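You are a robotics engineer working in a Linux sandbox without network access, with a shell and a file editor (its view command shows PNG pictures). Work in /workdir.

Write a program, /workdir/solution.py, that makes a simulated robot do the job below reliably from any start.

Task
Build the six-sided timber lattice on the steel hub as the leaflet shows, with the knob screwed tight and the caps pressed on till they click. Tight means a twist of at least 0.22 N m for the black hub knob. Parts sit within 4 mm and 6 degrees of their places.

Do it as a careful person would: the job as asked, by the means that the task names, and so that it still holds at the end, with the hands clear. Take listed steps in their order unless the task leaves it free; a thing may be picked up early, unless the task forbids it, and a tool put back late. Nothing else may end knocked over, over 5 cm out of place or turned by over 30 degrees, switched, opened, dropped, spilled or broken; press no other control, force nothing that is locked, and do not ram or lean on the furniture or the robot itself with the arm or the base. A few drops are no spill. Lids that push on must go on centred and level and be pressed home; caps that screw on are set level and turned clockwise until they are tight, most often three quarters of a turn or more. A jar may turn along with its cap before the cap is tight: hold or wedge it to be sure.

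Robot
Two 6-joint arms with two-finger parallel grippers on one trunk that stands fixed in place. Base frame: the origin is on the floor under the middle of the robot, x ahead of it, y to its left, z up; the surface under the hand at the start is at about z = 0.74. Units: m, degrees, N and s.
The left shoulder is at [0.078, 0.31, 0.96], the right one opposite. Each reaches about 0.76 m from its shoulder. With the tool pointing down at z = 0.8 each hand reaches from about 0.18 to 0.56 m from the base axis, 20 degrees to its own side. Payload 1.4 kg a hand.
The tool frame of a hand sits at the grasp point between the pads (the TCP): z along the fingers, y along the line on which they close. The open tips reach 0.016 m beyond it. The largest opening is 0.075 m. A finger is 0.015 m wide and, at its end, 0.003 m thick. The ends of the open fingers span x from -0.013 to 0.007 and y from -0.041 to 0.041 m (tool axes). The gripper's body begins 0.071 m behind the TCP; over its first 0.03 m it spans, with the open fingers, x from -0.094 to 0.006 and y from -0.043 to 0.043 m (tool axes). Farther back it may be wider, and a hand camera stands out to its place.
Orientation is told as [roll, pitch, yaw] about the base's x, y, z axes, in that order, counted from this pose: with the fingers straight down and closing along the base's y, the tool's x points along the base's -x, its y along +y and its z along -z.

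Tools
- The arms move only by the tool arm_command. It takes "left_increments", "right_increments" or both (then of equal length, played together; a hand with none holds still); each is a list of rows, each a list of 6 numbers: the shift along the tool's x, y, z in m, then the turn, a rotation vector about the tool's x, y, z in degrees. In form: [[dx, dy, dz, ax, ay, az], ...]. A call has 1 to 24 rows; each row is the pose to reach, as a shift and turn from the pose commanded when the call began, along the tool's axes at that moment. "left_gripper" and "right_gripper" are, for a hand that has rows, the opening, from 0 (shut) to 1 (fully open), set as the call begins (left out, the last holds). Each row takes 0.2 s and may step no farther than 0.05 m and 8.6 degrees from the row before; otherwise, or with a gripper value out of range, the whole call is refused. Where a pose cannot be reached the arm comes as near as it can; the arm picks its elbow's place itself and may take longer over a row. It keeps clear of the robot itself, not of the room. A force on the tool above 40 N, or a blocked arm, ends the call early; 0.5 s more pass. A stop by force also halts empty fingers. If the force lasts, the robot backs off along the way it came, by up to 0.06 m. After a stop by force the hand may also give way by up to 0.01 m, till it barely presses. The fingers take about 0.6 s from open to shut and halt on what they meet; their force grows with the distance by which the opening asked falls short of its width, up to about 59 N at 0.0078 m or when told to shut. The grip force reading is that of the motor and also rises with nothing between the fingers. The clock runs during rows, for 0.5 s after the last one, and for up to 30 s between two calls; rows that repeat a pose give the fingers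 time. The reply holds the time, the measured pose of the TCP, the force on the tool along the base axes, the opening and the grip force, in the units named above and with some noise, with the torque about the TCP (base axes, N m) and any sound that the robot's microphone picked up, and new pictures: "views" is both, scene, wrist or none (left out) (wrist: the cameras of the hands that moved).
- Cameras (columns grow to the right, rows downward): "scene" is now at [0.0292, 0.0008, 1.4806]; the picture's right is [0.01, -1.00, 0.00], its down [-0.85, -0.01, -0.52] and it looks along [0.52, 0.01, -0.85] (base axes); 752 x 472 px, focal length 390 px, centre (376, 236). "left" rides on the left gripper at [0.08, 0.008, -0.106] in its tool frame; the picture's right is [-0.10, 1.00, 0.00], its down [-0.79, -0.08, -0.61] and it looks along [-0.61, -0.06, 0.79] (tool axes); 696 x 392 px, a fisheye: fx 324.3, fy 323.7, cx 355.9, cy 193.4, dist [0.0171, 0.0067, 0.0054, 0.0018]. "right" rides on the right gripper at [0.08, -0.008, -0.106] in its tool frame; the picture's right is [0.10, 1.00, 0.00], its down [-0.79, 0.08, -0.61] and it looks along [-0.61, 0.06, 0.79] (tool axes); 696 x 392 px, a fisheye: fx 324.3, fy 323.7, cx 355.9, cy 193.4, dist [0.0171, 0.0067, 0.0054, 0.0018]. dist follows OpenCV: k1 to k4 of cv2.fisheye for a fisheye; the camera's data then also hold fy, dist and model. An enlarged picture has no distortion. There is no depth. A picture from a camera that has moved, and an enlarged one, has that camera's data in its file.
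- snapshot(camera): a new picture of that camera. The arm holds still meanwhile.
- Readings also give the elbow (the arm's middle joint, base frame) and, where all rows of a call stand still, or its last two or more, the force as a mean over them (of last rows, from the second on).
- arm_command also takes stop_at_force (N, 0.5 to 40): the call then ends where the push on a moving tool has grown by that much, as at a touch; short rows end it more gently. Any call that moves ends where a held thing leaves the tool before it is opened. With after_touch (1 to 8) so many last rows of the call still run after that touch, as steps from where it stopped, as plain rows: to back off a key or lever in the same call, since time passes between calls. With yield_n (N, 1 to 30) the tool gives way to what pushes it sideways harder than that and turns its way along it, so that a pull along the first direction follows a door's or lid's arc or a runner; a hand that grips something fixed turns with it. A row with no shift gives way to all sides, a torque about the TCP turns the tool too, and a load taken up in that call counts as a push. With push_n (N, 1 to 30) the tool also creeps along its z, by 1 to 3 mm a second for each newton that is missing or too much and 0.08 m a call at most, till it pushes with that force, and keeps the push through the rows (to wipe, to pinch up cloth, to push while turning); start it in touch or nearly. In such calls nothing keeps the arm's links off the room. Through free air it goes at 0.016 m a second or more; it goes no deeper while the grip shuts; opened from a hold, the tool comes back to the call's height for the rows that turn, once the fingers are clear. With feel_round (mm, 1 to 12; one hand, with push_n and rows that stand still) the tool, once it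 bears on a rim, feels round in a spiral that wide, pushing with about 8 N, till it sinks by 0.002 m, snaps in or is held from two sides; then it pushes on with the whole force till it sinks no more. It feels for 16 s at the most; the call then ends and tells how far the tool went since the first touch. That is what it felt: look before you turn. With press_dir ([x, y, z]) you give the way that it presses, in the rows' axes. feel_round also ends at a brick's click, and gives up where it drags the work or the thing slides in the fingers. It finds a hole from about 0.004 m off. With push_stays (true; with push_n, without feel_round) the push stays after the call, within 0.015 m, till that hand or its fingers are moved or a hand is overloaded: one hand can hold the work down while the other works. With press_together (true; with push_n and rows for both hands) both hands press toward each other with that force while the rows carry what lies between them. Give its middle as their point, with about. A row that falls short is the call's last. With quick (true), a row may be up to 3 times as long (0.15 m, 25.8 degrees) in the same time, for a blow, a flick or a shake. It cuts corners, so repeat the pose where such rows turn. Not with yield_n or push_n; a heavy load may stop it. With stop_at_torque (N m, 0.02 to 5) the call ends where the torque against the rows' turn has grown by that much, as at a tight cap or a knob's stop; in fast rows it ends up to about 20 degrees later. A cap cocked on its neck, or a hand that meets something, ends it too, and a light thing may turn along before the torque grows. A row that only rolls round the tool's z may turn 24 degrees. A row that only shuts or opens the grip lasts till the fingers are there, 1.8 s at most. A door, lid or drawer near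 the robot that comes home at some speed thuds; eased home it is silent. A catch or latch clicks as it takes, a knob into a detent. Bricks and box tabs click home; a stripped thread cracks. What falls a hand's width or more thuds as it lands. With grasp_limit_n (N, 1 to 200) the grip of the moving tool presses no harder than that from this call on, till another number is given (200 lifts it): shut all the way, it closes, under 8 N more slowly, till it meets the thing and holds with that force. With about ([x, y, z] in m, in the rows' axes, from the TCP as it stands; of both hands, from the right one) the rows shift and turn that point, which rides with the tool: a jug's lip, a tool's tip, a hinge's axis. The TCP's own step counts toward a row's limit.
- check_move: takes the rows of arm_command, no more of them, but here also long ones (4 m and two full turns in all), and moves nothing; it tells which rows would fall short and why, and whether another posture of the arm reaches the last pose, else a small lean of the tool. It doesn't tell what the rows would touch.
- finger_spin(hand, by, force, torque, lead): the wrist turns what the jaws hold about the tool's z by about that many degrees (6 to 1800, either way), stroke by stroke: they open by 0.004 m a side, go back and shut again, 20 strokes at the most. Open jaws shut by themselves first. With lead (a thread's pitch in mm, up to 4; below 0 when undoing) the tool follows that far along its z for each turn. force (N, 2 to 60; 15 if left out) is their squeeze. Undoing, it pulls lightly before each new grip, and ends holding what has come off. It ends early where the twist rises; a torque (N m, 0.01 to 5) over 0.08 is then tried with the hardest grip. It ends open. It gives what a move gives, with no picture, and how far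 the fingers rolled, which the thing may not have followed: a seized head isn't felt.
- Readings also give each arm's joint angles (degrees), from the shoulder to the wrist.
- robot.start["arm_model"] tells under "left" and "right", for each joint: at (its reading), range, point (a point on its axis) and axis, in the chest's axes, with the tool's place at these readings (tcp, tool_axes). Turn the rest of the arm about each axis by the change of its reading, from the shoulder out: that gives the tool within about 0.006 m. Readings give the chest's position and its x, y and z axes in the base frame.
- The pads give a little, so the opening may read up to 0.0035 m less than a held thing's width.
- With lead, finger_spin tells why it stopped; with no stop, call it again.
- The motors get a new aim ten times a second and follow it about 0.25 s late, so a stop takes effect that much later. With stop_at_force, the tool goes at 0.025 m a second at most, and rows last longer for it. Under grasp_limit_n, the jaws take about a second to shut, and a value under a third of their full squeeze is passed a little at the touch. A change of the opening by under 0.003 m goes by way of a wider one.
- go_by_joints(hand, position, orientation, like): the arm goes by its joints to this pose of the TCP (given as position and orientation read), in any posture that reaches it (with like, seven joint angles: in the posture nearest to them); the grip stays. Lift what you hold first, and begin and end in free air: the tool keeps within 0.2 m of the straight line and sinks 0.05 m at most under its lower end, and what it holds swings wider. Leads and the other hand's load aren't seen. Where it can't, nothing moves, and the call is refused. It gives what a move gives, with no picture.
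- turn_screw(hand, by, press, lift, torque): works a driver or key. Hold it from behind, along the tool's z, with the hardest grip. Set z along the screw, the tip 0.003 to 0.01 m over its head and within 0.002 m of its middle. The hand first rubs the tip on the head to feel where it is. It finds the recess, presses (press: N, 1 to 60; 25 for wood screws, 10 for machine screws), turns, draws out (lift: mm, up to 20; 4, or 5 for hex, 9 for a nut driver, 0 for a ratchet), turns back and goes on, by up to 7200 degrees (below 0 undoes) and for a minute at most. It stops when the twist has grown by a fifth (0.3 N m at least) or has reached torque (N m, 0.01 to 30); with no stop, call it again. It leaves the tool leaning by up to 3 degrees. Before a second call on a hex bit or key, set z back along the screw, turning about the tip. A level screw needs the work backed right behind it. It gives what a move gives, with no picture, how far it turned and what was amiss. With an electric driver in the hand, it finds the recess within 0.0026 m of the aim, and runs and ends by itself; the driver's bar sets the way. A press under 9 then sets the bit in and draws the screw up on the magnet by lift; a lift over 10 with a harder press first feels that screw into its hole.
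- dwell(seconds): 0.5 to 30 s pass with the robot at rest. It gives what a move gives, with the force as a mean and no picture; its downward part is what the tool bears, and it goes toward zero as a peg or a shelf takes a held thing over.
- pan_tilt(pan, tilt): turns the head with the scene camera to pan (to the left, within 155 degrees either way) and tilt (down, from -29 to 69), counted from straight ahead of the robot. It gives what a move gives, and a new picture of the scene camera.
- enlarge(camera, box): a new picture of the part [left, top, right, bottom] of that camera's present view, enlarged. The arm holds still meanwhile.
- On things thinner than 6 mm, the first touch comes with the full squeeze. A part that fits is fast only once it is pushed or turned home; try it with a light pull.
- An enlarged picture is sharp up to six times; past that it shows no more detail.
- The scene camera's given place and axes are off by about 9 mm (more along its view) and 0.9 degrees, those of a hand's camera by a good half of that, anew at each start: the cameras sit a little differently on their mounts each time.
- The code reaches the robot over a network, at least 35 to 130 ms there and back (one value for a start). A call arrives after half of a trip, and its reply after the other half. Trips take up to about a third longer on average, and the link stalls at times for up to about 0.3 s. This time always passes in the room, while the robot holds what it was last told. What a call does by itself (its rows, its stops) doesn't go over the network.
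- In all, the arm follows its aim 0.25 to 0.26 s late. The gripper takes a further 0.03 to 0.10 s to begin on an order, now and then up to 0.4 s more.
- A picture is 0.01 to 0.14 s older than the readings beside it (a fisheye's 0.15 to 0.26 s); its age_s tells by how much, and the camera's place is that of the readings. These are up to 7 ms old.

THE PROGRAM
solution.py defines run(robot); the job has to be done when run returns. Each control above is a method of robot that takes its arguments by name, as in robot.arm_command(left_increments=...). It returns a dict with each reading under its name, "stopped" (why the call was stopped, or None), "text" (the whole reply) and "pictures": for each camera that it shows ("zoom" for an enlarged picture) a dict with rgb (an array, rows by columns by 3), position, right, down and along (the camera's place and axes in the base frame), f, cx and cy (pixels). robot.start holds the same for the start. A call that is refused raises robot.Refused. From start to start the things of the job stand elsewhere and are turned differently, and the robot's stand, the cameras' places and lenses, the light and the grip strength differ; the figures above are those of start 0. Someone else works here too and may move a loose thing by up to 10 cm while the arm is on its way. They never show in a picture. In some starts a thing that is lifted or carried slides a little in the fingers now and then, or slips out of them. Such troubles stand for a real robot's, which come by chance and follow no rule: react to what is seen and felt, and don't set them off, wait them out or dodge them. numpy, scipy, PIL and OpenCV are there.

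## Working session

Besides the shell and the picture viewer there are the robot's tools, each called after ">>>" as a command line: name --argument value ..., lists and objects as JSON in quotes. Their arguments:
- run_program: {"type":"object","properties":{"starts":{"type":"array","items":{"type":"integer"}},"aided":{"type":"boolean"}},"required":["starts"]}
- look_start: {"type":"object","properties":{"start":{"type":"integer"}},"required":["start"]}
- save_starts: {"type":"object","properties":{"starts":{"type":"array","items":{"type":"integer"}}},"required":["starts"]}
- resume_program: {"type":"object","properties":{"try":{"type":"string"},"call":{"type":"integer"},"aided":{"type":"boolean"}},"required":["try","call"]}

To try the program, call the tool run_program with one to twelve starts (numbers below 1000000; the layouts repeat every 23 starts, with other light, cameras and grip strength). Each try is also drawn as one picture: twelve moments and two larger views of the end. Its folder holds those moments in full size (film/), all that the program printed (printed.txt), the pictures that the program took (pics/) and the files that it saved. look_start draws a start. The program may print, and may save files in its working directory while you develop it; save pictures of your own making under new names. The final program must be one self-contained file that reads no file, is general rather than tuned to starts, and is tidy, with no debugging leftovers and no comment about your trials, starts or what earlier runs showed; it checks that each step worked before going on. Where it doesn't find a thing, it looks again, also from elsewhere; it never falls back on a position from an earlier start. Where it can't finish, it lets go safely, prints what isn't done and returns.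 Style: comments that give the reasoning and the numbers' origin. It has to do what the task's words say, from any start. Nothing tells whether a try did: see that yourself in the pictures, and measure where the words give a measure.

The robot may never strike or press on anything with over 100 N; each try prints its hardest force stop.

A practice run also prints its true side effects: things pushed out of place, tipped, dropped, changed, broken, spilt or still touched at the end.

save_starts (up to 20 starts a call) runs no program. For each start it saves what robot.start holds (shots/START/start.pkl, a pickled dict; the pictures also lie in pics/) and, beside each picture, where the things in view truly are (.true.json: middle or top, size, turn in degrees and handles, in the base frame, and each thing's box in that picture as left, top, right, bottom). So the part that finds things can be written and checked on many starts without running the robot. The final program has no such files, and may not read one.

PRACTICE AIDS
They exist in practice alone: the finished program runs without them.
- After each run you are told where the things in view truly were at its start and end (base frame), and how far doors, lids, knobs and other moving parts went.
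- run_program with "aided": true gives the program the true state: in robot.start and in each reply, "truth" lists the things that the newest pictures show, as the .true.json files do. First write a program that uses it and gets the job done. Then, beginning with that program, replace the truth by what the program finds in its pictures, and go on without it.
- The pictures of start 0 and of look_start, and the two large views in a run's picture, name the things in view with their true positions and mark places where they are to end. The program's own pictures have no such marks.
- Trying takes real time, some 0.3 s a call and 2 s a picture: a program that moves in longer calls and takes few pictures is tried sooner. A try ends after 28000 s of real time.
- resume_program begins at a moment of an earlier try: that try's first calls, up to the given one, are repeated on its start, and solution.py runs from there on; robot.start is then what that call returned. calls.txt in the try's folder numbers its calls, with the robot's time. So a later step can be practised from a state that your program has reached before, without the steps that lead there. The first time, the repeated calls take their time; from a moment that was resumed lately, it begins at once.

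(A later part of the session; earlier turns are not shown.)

```bash
cd /workdir; cat src/a70_room.py src/a80_grasps.py
```

```text
# The arms stand on a plate that may overhang the bench. Its size is from pictures of it, with 5 mm
# to spare; check_move shows that the robot keeps its hands, as it reads them, 7 mm farther off.
PLATE_FRONT, PLATE_SIDE = 0.155, 0.43
PLATE = block_shape(-0.2, PLATE_FRONT, PLATE_SIDE, 0.807, 0.847)


def off_plate(points):
    """How far these points are from the plate, seen from above."""
    return np.maximum(points[..., 0] - PLATE_FRONT, abs(points[..., 1]) - PLATE_SIDE)


def lifted(tools, height):
    """These poses raised by so much. Close to the plate they also back away from it,
    in the fingers' plane, so that the fingers still pass what lies between them."""
    back = np.clip(55 * MM - off_plate(tools[..., :3, 3]), 0, height)
    x, y = tools[..., 0, 1], tools[..., 1, 1]
    return shift(back * y * y, -back * x * y, height) @ tools


class Room:
    """What a hand can bump into."""

    FAR = 30 * MM   # larger gaps aren't told apart

    def __init__(self, bench, arms, things):
        self.bench, self.feet = bench, [arm.linkage.base[:2] for arm in arms]
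        self.things = {thing: (thing.kind.shape, thing.pose) for thing in things}

    def robot_gaps(self, points):
        feet = [np.maximum(norm(points[:, :2] - foot) - 0.055, points[:, 2] - 1.03) for foot in self.feet]
        return np.min([PLATE.gap(points), *feet], 0)

    def furniture_gaps(self, points):
        _, y, z = points.T
        depth, between_ends = self.bench.behind_leaflet(points[:, :2])
        # The leaflet is 0.27 m high and leans back by 30 degrees or more; 8 mm are for its fit.
        leaflet = np.max([-between_ends, (z - TABLE) * np.sin(28 * DEG) - depth * np.cos(28 * DEG), z - TABLE - 0.27], 0)
        # Whatever stands beside the bench.
        sides = self.bench.corners()[:, 1]
        beside = np.maximum(np.minimum(y - sides.min(), sides.max() - y) + 0.1, z - 0.92)
        return np.min([leaflet - 8 * MM, beside, self.robot_gaps(points)], 0)

    def part_gaps(self, points, ignore=()):
        gaps = np.full(len(points), self.FAR)
        low = np.flatnonzero(points[:, 2] < TABLE + 0.11)
        for thing, (shape, place) in self.things.items():
            if thing not in ignore:
                near = low[norm(points[low] - apply(place, shape.middle)) < shape.radius + self.FAR]
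                gaps[near] = np.minimum(gaps[near], shape.gap(apply(inverse(place), points[near])))
        return gaps

    def hand_gaps(self, arm, tools, openings, ignore=()):
        """The least gap round the hand, for each of these poses."""
        def hand(tools):
            sideways = np.asarray(openings).reshape(-1, 1) * HAND_POINTS[:, 3]
            return apply(tools, HAND_POINTS[:, :3]) + sideways[..., None] * tools[:, None, :3, 1]

        points = hand(tools)
        listed = points.reshape(-1, 3)
        gaps = np.minimum(self.furniture_gaps(listed), self.part_gaps(listed, ignore)).reshape(len(tools), -1)
        # The fingertips are meant to come near the bench.
        heights = points[..., 2] - TABLE
        gaps = np.minimum(gaps, heights + 10 * MM * ((HAND_POINTS[:, 2] > -5 * MM) & (heights > 0)))
        # A degree of error in the hand's turn shows more, the farther back a point lies.
        gaps -= 0.02 * norm(HAND_POINTS[:, :3] - FINGER_TIP * UP)
        # The robot keeps off itself by its readings, and stops dead there; so that gap counts half, with 5 mm to spare.
        if off_plate(tools[:, :3, 3]).min() < 0.2:
            read = hand(arm.linkage.poses(arm.reach(tools)[0]))
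            gaps = np.minimum(gaps, (self.robot_gaps(read.reshape(-1, 3)).reshape(gaps.shape) - 12 * MM) / 2)
        # The forearm, 0.1 m thick, runs from the wrist toward the shoulder.
        wrist = apply(tools, [arm.linkage.wrist])
        forearm = wrist + np.array([0, 0.08, 0.16, 0.24])[:, None] * unit(arm.linkage.base - wrist) * (1, 1, 0)
        depth, between_ends = self.bench.behind_leaflet(forearm[..., :2])
        leaflet = np.maximum(-between_ends, (forearm[..., 2] - TABLE) / 2 - depth * np.cos(30 * DEG))
        return np.minimum(gaps.min(1), leaflet.min(1) - 0.05)

    def load_gaps(self, kind, places, ignore=()):
        """The least gap round a part, apart from the bench under it, for each of these poses."""
        points = apply(places, kind.shape.points).reshape(-1, 3)
        return np.minimum(self.furniture_gaps(points), self.part_gaps(points, ignore)).reshape(len(places), -1).min(1)

    def gaps(self, arm, tools, opening):
        """The least gap round the hand and what it holds, for each of these poses."""
        gaps = self.hand_gaps(arm, tools, opening, [arm.held])
        if not arm.held:
            return gaps
        places, kind = tools @ arm.held.local, arm.held.kind
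        return np.min([gaps, self.load_gaps(kind, places, [arm.held]), apply(places, kind.shape.points)[..., 2].min(1) - TABLE], 0)

# ----------------------------------------------------------------------------
# Grasps, seats, and the choice of the next move
# ----------------------------------------------------------------------------

PLAY = 6 * MM   # between each open finger and the part


def grasp_pose(x, y, yaw, tilt, floor):
    """The tool's pose on a part: closing level, its fingers leaning forward (away from the
    camera) by tilt, the pads' ends at x, y and their lowest corner at the height floor."""
    rotation = spin(yaw)[:3, :3] @ turn(-tilt * Y) @ FINGERS_DOWN
    height = floor + FINGER_TIP * np.cos(tilt) + 6.5 * MM * abs(np.sin(tilt))
    return pose(rotation, np.r_[(x, y) - 11 * MM * rotation[:2, 2], height])


class Grasps:
    """The ways to hold one kind, apart from those that only differ by one of its turns.
    Costs are counted so that 1 is a little worse and 6 as bad as one more move."""

    TILTS = np.array([0, 12, -12, 24, -22, -30, 36, -42, 46, 54, 60, 66]) * DEG

    def __init__(self, kind, grips, tilts=TILTS):
        """A grip is x, y, yaw, floor, width, cost, and the most tilt at which it can seat the part."""
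        self.kind, rows = kind, []
        for (x, y, yaw, floor, width, cost, steepest), tilt in itertools.product(grips, tilts):
            tool = grasp_pose(x, y, yaw, tilt, floor)
            if kind.shape.gap(self.hand(tool, width)).min() > 0.5 * MM and self.clears_bench(tool, width):
                rows.append((tool, width, cost + (tilt / (30 * DEG)) ** 2, abs(tilt) <= steepest))
        self.tools, self.widths, self.costs, self.seating = map(np.array, zip(*rows))

    @staticmethod
    def hand(tool, width):
        return apply(tool, HAND_POINTS[:, :3] + np.outer(HAND_POINTS[:, 3] * (width + PLAY), Y))

    def clears_bench(self, tool, width):
        return (self.hand(tool, width)[:, 2] > np.where(HAND_POINTS[:, 2] < -20 * MM, 8 * MM, 0.5 * MM)).all()

    def rolled(self, least):
        """The same grasps of a tipped part after a roll about the closing line, by at least so many
        degrees toward upright: set down like that, it falls onto its next side. Costs are extra."""
        table, kind = copy.copy(self), self.kind
        table.tools, table.costs = self.tools.copy(), np.full(len(self.tools), np.inf)
        for (k, tool), roll, way in itertools.product(enumerate(self.tools), (58, 66, 76, 82, 90), (-1, 1)):
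            landing = kind.resting(turn(way * roll * DEG * tool[:3, 1]))
            gain = (lean_of(kind.tipping) - lean_of(landing @ kind.tipping)) / DEG
            if gain > max(roll, least) - 1 and self.clears_bench(landing @ tool, self.widths[k]):
                table.tools[k], table.costs[k] = landing @ tool, (90 - roll) / 5
        return table


def make_grasps():
    # Bars are best held in the middle, where a push on a peg can't swivel them between the pads.
    spoke = [(x * MM, 0, yaw, 8 * MM, 22 * MM, ((x + 15) / 35) ** 2, 40 * DEG if -32 < x < 32 else -1)
             for x in (-62, -45, -30, -15, 0, 15, 30, 62) for yaw in (0, np.pi)]
    # By its pin a spoke can be taken from any side, and with the arm stretched out nearly level.
    spoke += [(SPOKE_PIN, 0, yaw * DEG, floor * MM, 2 * PIN_RADIUS, cost, -1)
              for yaw in range(0, 360, 20) for floor, cost in ((32, 4), (44, 6))]
    lath = [(x * MM, 0, 0, 1.5 * MM, 24 * MM, (x / 35) ** 2, 40 * DEG if abs(x) < 50 else -1) for x in range(-75, 76, 15)]
    hub = [(0, 0, yaw * DEG, floor + 2 * MM, 2 * PIN_RADIUS, cost, -1)
           for yaw in (0, 15, 30, 45) for floor, cost in ((PEG_TOP, 0), (SPOKE_HEIGHT, 3))]
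    grips = {HUB: hub, SPOKE: spoke, LATH: lath, KNOB: [(-3 * MM, 0, 0, 8 * MM, 41 * MM, 0, 0)],
             CAP: [(0, 0, 0, 2.5 * MM, 19 * MM, 0, 40 * DEG)], CAP_ON_TOP: [(0, 0, 0, 3 * MM, 19 * MM, 0, -1)],
             CAP_ON_SIDE: [(2 * MM, 0, yaw * DEG, 3 * MM, 19 * MM, 0, -1) for yaw in (0, 180)]
             + [(0, 0, yaw * DEG, 4 * MM, CAP_HEIGHT, 1, -1) for yaw in (90, 270)]}
    for kind in SPOKES_ON_SIDE:
        pin, body = apply(kind.tipping, [(SPOKE_PIN, 0, 48 * MM), (0, 0, SPOKE_HEIGHT / 2)])[:, :2]
        grips[kind] = ([(*pin, yaw * DEG, 4 * MM, 2 * PIN_RADIUS, 0, -1) for yaw in (90, 270)]
                       + [(x * MM, body[1], yaw, 6 * MM, SPOKE_HEIGHT, 0, -1) for x in (-25, 0, 25) for yaw in (0, np.pi)])
    return {kind: Grasps(kind, listed) for kind, listed in grips.items()}


def make_rakes():
    """Where shut fingers can reach over a bar that lies across their way, and pull it nearer."""
    def behind(sides, floor):
        return [(x * MM, side * y * MM, side * yaw * DEG, floor, 0, (y - 20) / 4 + ((yaw - 90) / 40) ** 2, -1)
                for side in sides for x in (-60, -30, 0, 30, 60) for y in (20, 26, 32) for yaw in range(30, 151, 20)]

    return {LATH: Grasps(LATH, behind([1], 2 * MM)), SPOKE: Grasps(SPOKE, behind([1, -1], 15 * MM))}


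def make_hooks():
    """Where the lowest corner of the shut fingers can be set into a bar's hole, to drag it from under the robot's plate.
    The fingers lean back, as only that keeps the hand off the plate; their corner is then 3 mm ahead of the pads' ends."""
    def over(hole, top):
        return [(hole - 4 * MM * np.cos(yaw), -4 * MM * np.sin(yaw), yaw, top + 2 * MM, 0, 0, -1) for yaw in np.arange(24) * 15 * DEG]

    tilts = Grasps.TILTS[Grasps.TILTS < 0]
    return {LATH: Grasps(LATH, over(LATH_HOLE, LATH_HEIGHT), tilts), SPOKE: Grasps(SPOKE, over(SPOKE_HOLE, SPOKE_HEIGHT), tilts)}


GRASPS, RAKES, HOOKS = make_grasps(), make_rakes(), make_hooks()
# A cap falls back upright from a lean of 50 degrees and a spoke from 35; a cap has a chamfer on
# which it may stay at 66 degrees from upside down.
ROLLED = {kind: GRASPS[kind].rolled(least)
          for kind, least in ((CAP_ON_SIDE, 58), (CAP_ON_TOP, 76), *((kind, 76) for kind in SPOKES_ON_SIDE))}


def shoved(part, starts, ways):
    """Where a part slides to when a lath's end, facing along the y of these places, is drawn along
    these ways. Pushed off its middle, a thing turns as if its friction lay at its mean radius."""
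    shape, places = part.kind.shape, np.linalg.inv(starts) @ part.pose
    radius, rows = norm(shape.points[:, :2]).mean(), np.arange(len(starts))
    face = box_points(np.linspace(-LATH_SIDE, LATH_SIDE, 5), [0], (4 * MM, 12 * MM))
    for share in np.linspace(0, 1, 70):
        points = (face + share * ways[:, None] @ starts[:, :3, :3] - places[:, None, :3, 3]) @ places[:, :3, :3]
        deepest = points[rows, shape.gap(points.reshape(-1, 3)).reshape(len(rows), -1).argmin(1)]
        gaps = shape.gap(deepest)
        x, y = unit(np.transpose([gaps - shape.gap(deepest + 0.1 * MM * axis) for axis in (X, Y)])).T
        lever = (deepest[:, 0] * y - deepest[:, 1] * x) / radius
        ahead = np.maximum(-gaps, 0) / (1 + lever ** 2)
        places = places @ flat(ahead * x, ahead * y, ahead * lever / radius)
    return starts @ places


class Seat:
    """A part's place on the hub, and the leaflet's step that fills it."""

    def __init__(self, step, kind, number, local, travel):
        self.step, self.kind, self.number, self.local = step, kind, number, local
        self.travel = travel   # how far the part slides down its pins
        # One that misses them stays up by that much, and pictures tell heights to some 2 mm.
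        self.tolerance = np.clip(travel / 4, 2.5 * MM, 5 * MM)
        self.part = None


def make_seats():
    seats = [Seat(3, KNOB, 0, shift(z=SPOKE_HEIGHT), STUD_TOP - SPOKE_HEIGHT)]
    for number in range(6):
        ray, layer = spin(number * 60 * DEG), number % 2
        height = SPOKE_HEIGHT + layer * LATH_HEIGHT
        chord = ray @ spin(30 * DEG) @ flat(PIN_CIRCLE * np.cos(30 * DEG), 0, 90 * DEG, height)
        seats += [Seat(2, SPOKE, number, ray @ shift(SPOKE_CIRCLE), PEG_TOP - 8.1 * MM),
                  Seat(4 + layer, LATH, number, chord, PIN_TOP - height),
                  Seat(6, CAP, number, ray @ shift(PIN_CIRCLE, 0, CAP_SEAT), PIN_TOP - CAP_SEAT)]
    return sorted(seats, key=lambda seat: seat.step)


class Move:
    """One thing done with one part: the action is the name of the Fitter's method for it."""

    def __init__(self, action, cost, arm, part, table, grasp, taken, put=None, seat=None, place=None):
        self.action, self.cost, self.arm, self.part = action, cost, arm, part
        self.seat, self.place = seat, place
        self.push = None   # of a sweep: the part to push, the lath's first place, its shift, the outcome
        self.setbacks = 0
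        self.clicks = np.inf   # of a mount: how many had been heard when the part was in the hand
        self.choice, self.width = (grasp, taken), table.widths[grasp]
        self.grasp = part.kind.turns[taken] @ table.tools[grasp]               # the tool's pose on the part
        self.turn = np.eye(4) if put is None else put @ inverse(self.grasp)    # the part's pose on its seat or place


def cheapest(moves):
    return min(filter(None, moves), key=lambda move: move.cost, default=None)


class Planner:
    """Chooses the next move from what is known now."""

    EXTRA_MOVE = 6
    CLEARING = LATTICE_RADIUS + 30 * MM   # the lattice, and room for a finger beside it

    def __init__(self, arms, bench, parts, seats, site=None):
        self.arms, self.bench, self.seats, self.site = arms, bench, seats, site
        self.hub, self.bare = parts[0], not any(seat.part for seat in seats)
        self.loose = [part for part in parts[1:] if part.known and part.seat is None]
        self.room = Room(bench, arms, [part for part in parts if part.known])
        self.takes = {}

    @staticmethod
    def postures(arm, tools):
        """The cost of the arm's posture; it must also be able to lift the tool by 3 cm."""
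        shape, tools = tools.shape[:-2], tools.reshape(-1, 4, 4)
        joints, room = arm.reach(tools)
        fit = np.flatnonzero(room > 2 * DEG)
        costs = np.full(len(tools), np.inf)
        least = np.minimum(room[fit], arm.reach(lifted(tools[fit], 0.03))[1])
        costs[fit] = (3 * ramp(room[fit], 35 * DEG, 0) ** 2 + (joints[fit, 5] / (2 * np.pi / 3)) ** 2
< truncated lines 268-467 >
...hand from taking, hooking or raking this part."""
        tables = [tables[part.kind] for tables in (GRASPS, HOOKS if self.cornered(part) else RAKES) if part.kind in tables]
        for table, arm in itertools.product(tables, self.arms):
            costs, turns = self.rate(arm, table, part.pose[None], np.arange(len(table.tools)), self.loose)
            best = np.argmin(costs[0] + table.costs)
            tool = part.pose @ part.kind.turns[turns[0, best]] @ table.tools[best]
            for other in self.loose if np.isfinite(costs[0, best]) else ():
                gap = Room(self.bench, self.arms, [other]).hand_gaps(arm, tool[None], table.widths[best] + 2 * PLAY)[0]
                move = other is not part and gap < 3 * MM and self.aside(other, shun=tool)
                if move:
                    return move
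        return None

    def rake(self, part):
        """A pull that brings a bar nearer; the move's place is where the bar should come to."""
        moves = []
        for arm in self.arms if part.kind in RAKES else ():
            table = RAKES[part.kind]
            grasps = np.arange(len(table.tools))
            costs, turns = self.rate(arm, table, part.pose[None], grasps, [])
            for way, length in itertools.product((0, 0.5, -0.5), (0.07, 0.04)):
                place = shift(*apply(spin(way), length * unit((arm.linkage.base - part.pose[:3, 3]) * (1, 1, 0)))) @ part.pose
                total = costs[0] + table.costs + abs(way) - 50 * length
                total += 8 * ramp(self.room.load_gaps(part.kind, place[None], [part])[0], 10 * MM, -5 * MM)
                # The fingers must be behind the bar, as seen along the pull.
                sides = (part.kind.turns[turns[0]] @ table.tools)[:, 1, 3] * (inverse(part.pose) @ place)[1, 3]
                total[sides >= 0] = np.inf
                if np.isfinite(total.min()) and off_plate(place[:3, 3]) > 0.1 and self.bench.inside(place[:2, 3]) > 0.03:
                    best = total.argmin()
                    moves.append(Move("rake", total[best], arm, part, table, best, turns[0, best], place=place))
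        return cheapest(moves)

    def cornered(self, part):
        """Whether a part lies so near the robot's plate that no hand has a good way to take it."""
        near = off_plate(part.pose[:3, 3]) < 0.1
        return near and all(self.taking(arm, part)[1].min(initial=np.inf) > 2.5 * self.EXTRA_MOVE for arm in self.arms)

    def hook(self, part):
        """A drag by its hole that brings a cornered bar out; the fingers' edge in the hole keeps it from turning."""
        if part.kind not in HOOKS or not self.cornered(part):
            return None
        kind, table, moves = part.kind, HOOKS[part.kind], []
        angles, lengths = grid(np.arange(-60, 61, 15) * DEG, np.arange(9) * 0.02)
        places = shift(lengths * np.cos(angles), lengths * np.sin(angles)) @ part.pose

        def on_the_way(gaps):
            return np.minimum.accumulate(gaps.reshape(-1, 9), 1).ravel()

        outcomes = 20 * ramp(off_plate(places[:, :3, 3]), 0.12, 0) + 10 * lengths
        outcomes += self.EXTRA_MOVE * (self.off_site(kind, places) < self.CLEARING)
        outcomes += 8 * ramp(on_the_way(self.room.load_gaps(kind, places, [part])), 10 * MM, -5 * MM)
        # A spoke is higher than it is wide, so dragged sideways it might roll over.
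        outcomes += 8 * (kind is SPOKE) * ramp(abs(np.sin(angles - heading(part.pose))), 0.6, 1)
        outcomes[on_the_way(self.room.load_gaps(kind, places, self.loose)) < 0] = np.inf
        outcomes[(self.bench.inside(places[:, :2, 3]) < 0.03) | (lengths < 0.03)] = np.inf
        for arm in self.arms:
            costs, turns = self.rate(arm, table, part.pose[None], np.arange(len(table.tools)), [part])
            costs = costs[0] + table.costs
            for grasp in np.argsort(costs)[:min(10, np.isfinite(costs).sum())]:
                tools = shift(z=-6 * MM) @ places @ kind.turns[turns[0, grasp]] @ table.tools[grasp]   # sunk into the hole
                total = costs[grasp] + self.postures(arm, tools) + outcomes
                total[on_the_way(self.room.hand_gaps(arm, tools, 0, [part])) < 0] = np.inf
                if np.isfinite(total.min()):
                    moves.append(Move("hook", total.min(), arm, part, table, grasp, turns[0, grasp], place=places[total.argmin()]))
        return cheapest(moves)

    def beyond(self, kind, place):
        """Whether no hand could take a part there but at full stretch, even with the other loose ones gone."""
        table = GRASPS[kind]
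        return all(norm(place[:2, 3] - arm.linkage.base[:2]) > 0.5 for arm in self.arms) and all(
            self.rate(arm, table, place[None], np.arange(len(table.tools)), self.loose)[0].min() > 7 for arm in self.arms)

    def shut_off(self, kind, place):
        """Whether that will be so once the whole lattice stands in front of it: to reach far, a hand has to lie low."""
        later = copy.copy(self)
        later.room = Room(self.bench, self.arms, [])
        later.room.things = {seat: (seat.kind.shape, self.site @ seat.local) for seat in self.seats}
        return self.off_site(kind, place) > self.CLEARING and later.beyond(kind, place)

    def nearness(self, kind, places):
        """How near a part in these places is to being taken: the most room, in degrees, that an arm's joints have
        at any grasp. Its far end counts against that, the more so past 0.72 m, where a lath hardly gets behind it."""
        tools = (places[:, None, None] @ kind.turns[:, None] @ GRASPS[kind].tools).reshape(-1, 4, 4)
        points, merits = apply(places, kind.shape.points)[..., :2], []
        for arm in self.arms:
            room, far = arm.reach(tools)[1].reshape(len(places), -1).max(1), norm(points - arm.linkage.base[:2]).max(1)
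            merits.append(np.clip(room / DEG, 0, 40) - np.interp(far, (0.5, 0.72, 0.92), (0, 10, 60)))
        return np.max(merits, 0)

    def shoves(self, part):
        """Ways to draw a part nearer with a hanging lath: its first places, its shifts, the outcomes and their costs.
        The lath pulls with its face, or goes sideways with its edge to turn a bar that points away."""
        points, rows = apply(part.pose, part.kind.shape.points), []
        courses = np.radians([(angle, 0) for angle in range(-45, 46, 15)] + [(angle, -angle) for angle in (-80, -55, 55, 80)])
        for arm, (angle, skew), lean in itertools.product(self.arms, courses, np.arange(10, 41, 10) * DEG):
            dx, dy = arm.linkage.base[:2] - part.pose[:2, 3]
            frame = flat(0, 0, np.arctan2(dy, dx) + angle - 90 * DEG, TABLE)   # its y is the way of the pull
            x, y, z = apply(inverse(frame), points).T
            # The lath's end stands on the bench, and its top leans toward the arm, over the part.
            hanging = pose(turn(-lean * X) @ np.c_[UP, X, Y]) @ shift(LATH_END, 0, -LATH_HEIGHT)
            behind = y - z * np.tan(lean) * np.cos(skew) - LATH_SIDE * abs(np.sin(skew)) - 0.015
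            for offset in np.unique(np.linspace(0.5, -0.5, 7) * max(np.ptp(x) - 0.04, 0)) + (x.min() + x.max()) / 2:
                start = frame @ flat(offset, behind[abs(x - offset) < LATH_SIDE + 0.01].min(), skew)
                rows.append((start, start @ hanging, frame[:3, 1], 3.0 * (skew != 0)))
        starts, blades, pulls, costs = map(np.array, zip(*rows))
        # With the lath, no hand reaches farther than 0.87 m from the arm's foot.
        near = np.min([norm(starts[:, :2, 3] - arm.linkage.base[:2]) for arm in self.arms], 0) < 0.87
        free = np.repeat(np.flatnonzero(near & (self.room.load_gaps(LATH, blades) > 5 * MM)), 3)
        if not len(free):
            return [[]] * 4
        blades, lengths = blades[free], np.resize((0.08, 0.13, 0.18), len(free))
        ways = lengths[:, None] * pulls[free]
        ends = shoved(part, starts[free], ways)
        gains = self.nearness(part.kind, ends) - self.nearness(part.kind, part.pose[None])
        # Other loose parts may be pushed along, but not the laths, one of which goes back to its place.
        soft = [other for other in self.loose if other.kind is not LATH] + [part]
        hard, easy = (np.min([self.room.load_gaps(part.kind, shift(*(-back * ways.T)) @ ends, ignore) for back in (0, 0.25)], 0)
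                      for ignore in (soft, [part]))
        good = (gains > 4) & (hard > 15 * MM) & self.on_bench(part.kind, ends)
        return blades[good], ways[good], ends[good], (costs[free] + 4 * ramp(easy, 0.02, 0) - gains / 4 + 10 * lengths)[good]

    def sweep(self, part):
        """A pull with a lath, held by its end, for a part that is out of reach; or a move of a lath to where it can be taken so."""
        helpers, table = [other for other in self.loose if other.kind is LATH and other is not part], GRASPS[LATH]
        blades, ways, ends, costs = self.shoves(part)
        must, pushes = np.full((2, len(table.tools)), np.inf), {}
        for (k, arm), grasp in itertools.product(enumerate(self.arms), np.flatnonzero(table.tools[:, 0, 3] > 0.055)):
            if len(blades):
                rated, turns = self.rate(arm, table, blades, [grasp], [])
                totals = costs + rated[:, 0]
                for row in np.argsort(totals)[:min(12, np.isfinite(totals).sum())]:
                    blade = blades[row] @ LATH.turns[turns[row, 0]]
                    tools = shift(*np.outer(ways[row], np.linspace(0, 1, 9))) @ blade @ table.tools[grasp]
                    reached = arm.reach(tools)[1].min() > 2 * DEG
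                    if reached and self.room.hand_gaps(arm, tools, table.widths[grasp], [part]).min() > 3 * MM:
                        must[k, grasp], pushes[arm, grasp] = totals[row], (blade, ways[row], ends[row])
                        break
        moves = []
        for (k, arm), helper in itertools.product(enumerate(self.arms), helpers if pushes else ()):
            for grasp, cost, taken in zip(*self.taking(arm, helper)):
                if cost - table.costs[grasp] + must[k, grasp] < must.min() + 2 * self.EXTRA_MOVE:
                    moves.append(Move("sweep", cost + must[k, grasp], arm, helper, table, grasp, taken, place=helper.pose))
                    blade, way, end = pushes[arm, grasp]
                    moves[-1].push = part, blade @ inverse(LATH.turns[taken]), way, end
        return cheapest(moves) or cheapest(self.aside(helper, must) for helper in (helpers if pushes else ()))

    def drag(self, way):
        """A slide of the whole lattice along the bench, by its knob or else by the stud."""
        handle = next(seat.part for seat in self.seats if seat.kind is KNOB) or self.hub
        table, place, moves = GRASPS[handle.kind], shift(*way) @ handle.pose, []
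        for arm, taken in itertools.product(self.arms, range(len(handle.kind.turns))):
            tools = np.array([handle.pose, place])[:, None] @ handle.kind.turns[taken] @ table.tools
            costs = self.postures(arm, tools).sum(0) + table.costs
            costs[self.room.hand_gaps(arm, tools[0], table.widths + 2 * PLAY, [handle]) < 0] = np.inf
            if np.isfinite(costs.min()):
                moves.append(Move("drag", costs.min(), arm, handle, table, costs.argmin(), taken, place=place))
        return cheapest(moves)

    def uncover(self, part):
        """A drag of the lattice off a part that has come to lie under it or close behind it."""
        if self.bare or not (self.in_the_way(part) or self.beyond(part.kind, part.pose)):
            return None
        angles, lengths = grid(np.arange(24) * 15 * DEG, (0.02, 0.035, 0.05, 0.07))
        ways, table = np.c_[np.cos(angles), np.sin(angles), 0 * angles] * lengths[:, None], GRASPS[part.kind]
        # Against the lattice, it is as if the part went the other way.
        stages = [shift(*(-share * ways.T)) @ part.pose for share in np.linspace(0, 1, 6)]
        gaps = np.array([self.room.load_gaps(part.kind, places, self.loose) for places in stages])
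        costs = np.min([self.rate(arm, table, stages[-1], np.arange(len(table.tools)), self.loose)[0] + table.costs
                        for arm in self.arms], 0).min(1)
        if np.isinf(costs.min()) and not self.in_the_way(part):
            return None
        costs = costs.clip(0, 50) + 50 * self.caught(part, stages[-1]) + 10 * (gaps.min(0) < np.minimum(gaps[0], 0) - MM)
        return self.drag(ways[np.argmin(costs + 40 * lengths + self.cramped(shift(*ways.T) @ self.site) / 5)])

    def tidy(self, part):
        """A move toward getting this part to a proper place on the bench."""
        return self.hook(part) or self.aside(part) or self.rake(part) or self.make_way(part) or self.uncover(part)

    def fetch(self, part):
        """A move for this part if it is out of reach, or is going to be."""
        if self.beyond(part.kind, part.pose):
            return self.rake(part) or self.sweep(part)
        return self.aside(part) if self.shut_off(part.kind, part.pose) else None

    def next_move(self, fetch=True):
        """The move that is due, or None if the hand can't take any of the parts that are."""
        seats = [seat for seat in self.seats if seat.part is None]
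        seats = [seat for seat in seats if seat.kind is seats[0].kind]
        fallen = sorted((part for part in self.loose if part.perched or part.kind in ROLLED), key=lambda part: -part.pose[2, 3])
        blocking = [part for part in self.loose if self.in_the_way(part)]
        # Parts that are due can go straight to their seats, if only the hub gets to its place.
        if self.hub_in_place():
            blocking = [part for part in blocking if part.kind is not seats[0].kind]
        elif self.bare:
            blocking = [part for part in blocking if part.kind is not SPOKE or self.in_the_way(part, HUB_RADIUS + 15 * MM)]
        # What is out of reach is fetched early, while there are laths to do it with and room to pass one over.
        for remedy, parts in ((self.tidy, fallen), (self.fetch, self.loose if fetch else []), (self.tidy, blocking)):
            move = next(filter(None, map(remedy, parts)), None)
            if move:
                return move
        if not self.hub_in_place():
            move = self.to_place(self.hub, self.site[None]) if self.bare else self.drag((self.site - self.hub.pose)[:2, 3])
            return move or self.make_way(self.hub)
        move = self.to_seat(seats)
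        if move:
            return move
        parts = [part for part in self.loose if part.kind is seats[0].kind]
        parts = [part for part in parts if self.in_the_way(part)] or parts
        must = self.seating([seat for seat in seats if seat.step == seats[0].step])[0].min(1) + GRASPS[seats[0].kind].costs
        for way_out in (self.hook, lambda part: self.aside(part, must), self.rake, self.make_way, self.uncover, self.sweep):
            move = cheapest(map(way_out, parts))
            if move:
                return move
        return None
```

```bash
cd /workdir; sed -n 175,380p src/a80_grasps.py; cat src/a25_hand.py
```

```text
        fit = np.flatnonzero(room > 2 * DEG)
        costs = np.full(len(tools), np.inf)
        least = np.minimum(room[fit], arm.reach(lifted(tools[fit], 0.03))[1])
        costs[fit] = (3 * ramp(room[fit], 35 * DEG, 0) ** 2 + (joints[fit, 5] / (2 * np.pi / 3)) ** 2
                      + np.where(least < 0, np.inf, 6 * ramp(least, 10 * DEG, 0)))
        return costs.reshape(shape)

    def rate(self, arm, table, places, grasps, ignore=None):
        """For each place and grasp the least cost, and the turn of the part that has it. With
        ignore left out, only the arm's reach counts, not what is in the hand's way."""
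        tools = places[:, None, None] @ table.kind.turns @ table.tools[grasps, None]
        costs = self.postures(arm, tools)
        fit = np.nonzero(np.isfinite(costs))
        if ignore is not None and len(fit[0]):
            widths = table.widths[grasps][fit[1]]
            gaps = np.min([self.room.hand_gaps(arm, lifted(tools[fit], lift), widths + play, ignore)
                           for play, lift in ((0, 0), (2 * PLAY, 0), (2 * PLAY, 0.03))], 0)
            costs[fit] += np.where(gaps > 0, 4 * ramp(gaps, 10 * MM, 0) ** 2, np.inf)
        return costs.min(2), costs.argmin(2)

    def caught(self, part, places):
        """Whether something over these places would keep the part from being lifted."""
        gaps = np.array([self.room.load_gaps(part.kind, shift(z=z) @ places, [part]) for z in np.arange(6) * 8 * MM])
        under_plate = off_plate(apply(places, part.kind.shape.points)).min(1) < 0
        return (gaps.min(0) < np.minimum(gaps[0], 0) - 2 * MM) | under_plate & (part.kind in HOOKS)

    def taking(self, arm, part):
        """The grasps with which this arm can take the part where it lies: indices, costs, turns."""
        if (arm, part) not in self.takes:
            table = GRASPS[part.kind]
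            costs, turns = self.rate(arm, table, part.pose[None], np.arange(len(table.tools)), [part])
            tools = part.kind.turns[turns[0]] @ table.tools
            for snagged in [grasp for other, grasp in part.snags if other is arm]:
                unlike = norm(tools[:, :3, 3] - snagged[:3, 3]) + 0.05 * norm(tools[:, :3, :3] - snagged[:3, :3]).max(1)
                costs += 3 * ramp(unlike, 0.04, 0)
            grasps = np.flatnonzero(np.isfinite(costs[0]) & ~self.caught(part, part.pose[None]))
            self.takes[arm, part] = grasps, (costs[0] + table.costs)[grasps], turns[0, grasps]
        return self.takes[arm, part]

    def seating(self, seats):
        """For each arm, seat and grasp, the cost and the turn at which the seat can be filled."""
        table, places = GRASPS[seats[0].kind], self.site @ np.array([seat.local for seat in seats])
        size = len(self.arms), len(seats), len(table.tools)
        costs, turns = np.full(size, np.inf), np.zeros(size, int)
        # What lies loose in the lattice's place will be gone by then.
        ignore = [part for part in self.room.things if (self.in_the_way(part) if part in self.loose else not self.hub_in_place())]
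        for k, arm in enumerate(self.arms):
            rated = self.rate(arm, table, places, np.flatnonzero(table.seating), ignore)
            costs[k][:, table.seating], turns[k][:, table.seating] = rated
        # A hard seat has to be filled all the same, so the best way to fill it costs 2 at most.
        return costs - np.clip((costs + table.costs).min((0, 2)) - 2, 0, 50)[:, None], turns

    def hub_in_place(self):
        return norm(self.hub.pose[:2, 3] - self.site[:2, 3]) < 1e-6

    def off_site(self, kind, places):
        """How near a part in this place, or in each of these, comes to the lattice's middle."""
        return norm(apply(places, kind.shape.points)[..., :2] - self.site[:2, 3]).min(-1)

    def in_the_way(self, part, radius=CLEARING):
        return self.off_site(part.kind, part.pose) < radius

    def nearest_site(self):
        """All pins must be over the bench when their caps are pressed on, and clear of the robot's plate."""
        return max(self.bench.corners()[:, 0].min() + PIN_CIRCLE, 0.37)

    def cramped(self, sites):
        """The cost of these sites' nearness to the bench's edge and to the leaflet."""
        depth, between_ends = self.bench.behind_leaflet(sites[:, :2, 3])
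        leaflet = np.maximum(-depth, -between_ends)
        return 100 * (ramp(self.nearest_site() - sites[:, 0, 3], 0.001, 0.02) + ramp(leaflet, 0.21, 0.15) ** 2)

    def choose_site(self):
        """Where to build: the arms should reach all seats, and few things should have to give way."""
        xs = self.nearest_site() + np.arange(0, 0.07, 0.015)
        sites = np.concatenate([[self.hub.pose], flat(*grid(xs, np.arange(-0.12, 0.121, 0.02), np.arange(0, 60, 10) * DEG), TABLE)])
        costs = self.EXTRA_MOVE * (np.arange(len(sites)) > 0) + self.cramped(sites)
        for part in self.loose:
            if part.kind is not SPOKE:
                distances = norm(apply(part.pose, part.kind.shape.points)[:, :2] - sites[:, None, :2, 3]).min(1)
                costs += self.EXTRA_MOVE * ramp(distances, self.CLEARING + 0.01, self.CLEARING - 0.005)
        for seat in self.seats:
            table = GRASPS[seat.kind]
            grasps = np.flatnonzero(table.seating & (table.costs < 2))
            side = np.sign(np.median([part.pose[1, 3] for part in self.loose if part.kind is seat.kind] or [0]))
            costs += np.min([(self.rate(arm, table, sites @ seat.local, grasps)[0] + table.costs[grasps]).min(1)
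                             + self.EXTRA_MOVE * (arm.side == -side) for arm in self.arms], 0).clip(0, 50)
        # The fewer of the ways round the knob a hand can reach, the more strokes it needs.
        knob = sites[:, None] @ shift(z=SPOKE_HEIGHT) @ spin(np.arange(24) * 15 * DEG) @ GRASPS[KNOB].tools[0]
        strokes = [(arm.reach(knob.reshape(-1, 4, 4))[1] > 8 * DEG).reshape(len(sites), -1).sum(1) for arm in self.arms]
        return sites[np.argmin(costs + self.EXTRA_MOVE * ramp(np.max(strokes, 0), 12, 4))]

    def to_seat(self, seats):
        """The best direct move onto one of the seats that are due, of a plan that fills them all."""
        parts = [part for part in self.loose if part.kind is seats[0].kind]
        moves = {}
        for arm, seat_costs, seat_turns in zip(self.arms, *self.seating(seats)):
            for row, part in enumerate(parts):
                grasps, costs, turns = self.taking(arm, part)
                for column, seat in enumerate(seats if len(grasps) else ()):
                    total = costs + seat_costs[column, grasps]
                    best, known = total.argmin(), moves.get((row, column))
                    if total[best] < (known.cost if known else 2 * self.EXTRA_MOVE):
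                        put = part.kind.turns[seat_turns[column, grasps[best]]] @ GRASPS[part.kind].tools[grasps[best]]
                        moves[row, column] = Move("mount", total[best], arm, part, GRASPS[part.kind], grasps[best], turns[best],
                                                  put, seat=seat)
        table = np.outer(np.ones(len(parts)), [self.EXTRA_MOVE * (4 if seat.step == seats[0].step else 2) for seat in seats])
        for pair, move in moves.items():
            table[pair] = move.cost
        planned = [moves[pair] for pair in zip(*linear_sum_assignment(table)) if pair in moves]
        due = [move for move in planned if move.seat.step == seats[0].step and self.room.load_gaps(
            move.part.kind, (self.site @ move.seat.local)[None], set(self.room.things) - set(self.loose) | {move.part}) > 5 * MM]
        return min(due, key=lambda move: move.cost - 10 * self.in_the_way(move.part), default=None)

    def to_place(self, part, places, bonus=0.0, rolled=None):
        """The best move of a part to one of these places on the bench, each with its own extra cost."""
        table, extra, moves = GRASPS[part.kind], bonus + np.zeros(len(places)), []
        puts = rolled or table
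        for arm in self.arms:
            grasps, costs, turns = self.taking(arm, part)
            costs = costs + (rolled.costs[grasps] if rolled else 0)
            keep = np.argsort(costs)[:min(24, np.isfinite(costs).sum())]
            if not len(keep) or not len(places):
                continue
            grasps, costs, turns = grasps[keep], costs[keep], turns[keep]
            hopeful = np.argsort(extra + (costs + self.rate(arm, puts, places, grasps)[0]).min(1))[:12]
            put_costs, put_turns = self.rate(arm, puts, places[hopeful], grasps, [part])
            total = extra[hopeful, None] + costs + put_costs
            row, column = np.unravel_index(total.argmin(), total.shape)
            if np.isfinite(total[row, column]):
                put = part.kind.turns[put_turns[row, column]] @ puts.tools[grasps[column]]
                moves.append(Move("carry", total[row, column], arm, part, table, grasps[column], turns[column], put,
                                  place=places[hopeful[row]]))
        return cheapest(moves)

    def prospects(self, kind, places, wishes, ignore=None):
        """For each place and wish, the least cost of taking a part from there for that wish.
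        The wishes are given as what they cost with each arm (first axis) and grasp (last axis)."""
        result = np.full((len(places), wishes.shape[1]), 3.0 * self.EXTRA_MOVE)
        for arm, costs in zip(self.arms, wishes):
            grasps = np.flatnonzero(costs.min(0) < self.EXTRA_MOVE)
            if len(grasps) and len(places):
                taking = self.rate(arm, GRASPS[kind], places, grasps, ignore)[0]
                result = np.minimum(result, (taking[:, None] + costs[:, grasps]).min(2))
        return result

    def on_bench(self, kind, places):
        """Whether these places are well on the bench, and in the head's view."""
        points = apply(places, kind.shape.points)[..., :2]
        return ((self.bench.inside(points).min(1) > 15 * MM) & (off_plate(points).min(1) > 45 * MM)
                & self.bench.in_view(places[:, :2, 3], self.bench.eye()))

    def aside(self, part, must=None, shun=None):
        """A move to a free place outside the lattice's, from where the part can go straight to most
        seats of its kind. If it must fulfil a wish from there, it is taken again at once, so a place
        inside will do at a pinch. Around shun, a tool's pose, there has to be room for the hand.
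        A tipped part is rolled toward upright, or else put where it can be."""
        kind = part.kind
        places = flat(*RANDOM.uniform((0.22, -0.65, 0), (0.65, 0.65, 2 * np.pi), (5000, 3)).T, TABLE)
        places = places[self.on_bench(kind, places)]
        gaps, inside = self.room.load_gaps(kind, places, [part]), self.off_site(kind, places) < self.CLEARING + 8 * MM
        free = np.flatnonzero((gaps > 12 * MM) & (~inside | (must is not None)))[:400]
        places, gaps, inside = places[free], gaps[free], inside[free]
        seats = [seat for seat in self.seats if seat.kind is kind.upright and seat.part is None]
        costs = self.prospects(kind.upright, places, self.seating(seats)[0] + GRASPS[kind.upright].costs).mean(1)
        costs += 4 * ramp(gaps, Room.FAR, 12 * MM) + 3 * norm(places[:, :2, 3] - part.pose[:2, 3]) + self.EXTRA_MOVE * inside
        if shun is not None:
            costs += 20 * ramp(norm(places[:, :2, 3] - shun[:2, 3]), 0.3, 0.2)
        if kind in ROLLED:
            move = self.to_place(part, places, costs, ROLLED[kind])
            if move:
                return move
            must = np.tile(ROLLED[kind].costs, (2, 1))
        if must is not None and np.isfinite(must.min()):
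            # What is in the hand's way takes long to work out, so that is done for the likeliest places only.
            wish = must[:, None] - must.min()
            prospects = self.prospects(kind, places, wish)[:, 0] + 2
            likely = np.argsort(costs + 3 * prospects)[:40]
            prospects[likely] = self.prospects(kind, places[likely], wish, [part])[:, 0]
            costs += 3 * prospects
            # If one move doesn't bring it to a place that will do, it must bring it 5 cm nearer to one.
            hopeless = prospects >= 3 * self.EXTRA_MOVE
            if hopeless.all():
                return None
            goal = places[~hopeless][costs[~hopeless].argmin(), :2, 3]
            ways = norm(places[:, :2, 3] - goal)
            costs += 30 * hopeless * ways
            costs[hopeless & (ways > norm(part.pose[:2, 3] - goal) - 0.05)] = np.inf
        for _ in range(4):
            move = self.to_place(part, places, costs)
            if not move or not self.shut_off(kind, move.place):
                break
            costs += 2 * self.EXTRA_MOVE * (norm(places[:, :2, 3] - move.place[:2, 3]) < 0.03)
        return move

    def put_away(self, move):
        """A move to the bench for the part that is in the hand for that move."""
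        for arm in self.arms:
            grasps, turns = np.array([move.choice] * (arm is move.arm), int).reshape(-1, 2).T
            self.takes[arm, move.part] = grasps, np.zeros(len(grasps)), turns
        return self.aside(move.part)

    def make_way(self, part):
        """A move of what keeps the hand from taking, hooking or raking this part."""
        tables = [tables[part.kind] for tables in (GRASPS, HOOKS if self.cornered(part) else RAKES) if part.kind in tables]
        for table, arm in itertools.product(tables, self.arms):

# The hand, in its tool frame, from pictures of it and from the data sheet. A finger is a
# triangular plate, upright in front and slanting away behind; y counts from its pad.
FINGER_FRONT = MM * np.array([(6.3, 2.9, 16), (6.4, 5.6, 0), (7.3, 7.7, -14), (6.6, 14.8, -29), (6.9, 21.2, -45)])
FINGER_BACK = MM * np.array([(-4.8, 0.1, 16), (-11.8, 0, 8), (-19.5, 0.2, 0), (-44, 0.9, -15)])
FINGER_TIP = 16 * MM
FULL_OPENING = 75 * MM


def finger_shape(side):
    shape, mirror = Shape(), np.array([1, side, 1])
    front, back = FINGER_FRONT * mirror, FINGER_BACK * mirror
    tip = front[0] * (1, 0, 1)
    for edge, other in ((front, side * Y - X), (back, 2 * side * Y - X)):
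        for a, b in zip(edge, edge[1:]):
            shape.line(a, b, X, other)
    shape.line(tip, front[0], X, UP, 3, 3)
    shape.line(tip, back[0], -side * Y, UP)
    root = MM * mirror * np.array([(6.5, 0, -70), (6.5, 23.5, -52), (6.5, 23.5, -70), (-94, 0, -48), (-94, 23.5, -70)])
    shape.hull(np.vstack([tip, front[:3], back[:3], front[2] * (1, 0, 1)]))
    shape.hull(np.vstack([front[2:], back[2:], front[2] * (1, 0, 1), root]))
    return shape.done()


def block_shape(*bounds):
    shape = Shape()
    shape.block(*bounds)
    return shape.done()


FINGERS = [Kind("finger", 2, 0, finger_shape(side), 0, np.zeros(3), np.zeros(3)) for side in (-1, 1)]
PALM = block_shape(-94 * MM, 8 * MM, 60 * MM, -100 * MM, -58 * MM)


def hand_points():
    """Points on the hand's outside: x, y, z, and their shift along y for each unit of opening."""
    depths = np.array([16, 12, 8, 3, -3, -10, -18, -27, -36, -46])
    thickness = np.interp(-depths * MM, -FINGER_FRONT[:, 2], FINGER_FRONT[:, 1]) / MM
    back = np.interp(-depths, (-16, 0, 29, 46), (-7, -26, -64, -94))
    points = [(x, side * y, z, side / 2) for side in (-1, 1) for z, outer, behind in zip(depths, thickness, back)
              for x in (6.5, behind) for y in (0, outer)]
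    points += [(x, side * y, z, side / 2) for side in (-1, 1) for x, z in ((0, 16), (-38, -9), (-48, -17), (-58, -25))
               for y in (0, np.interp(-z, -depths, thickness))]
    palm, wrist = box_points((-94, -60, -26, 8), (-60, -30, 0, 30, 60), (-58,)), box_points((-94, 8), (-45, 45), (-100, -170))
    camera = box_points((64, 96), (-26, 0, 26), (-96, -130))
    points += [(*point, 0) for point in np.vstack([palm, wrist, camera])]
    return np.array(points) * (MM, MM, MM, 1)


HAND_POINTS = hand_points()
```

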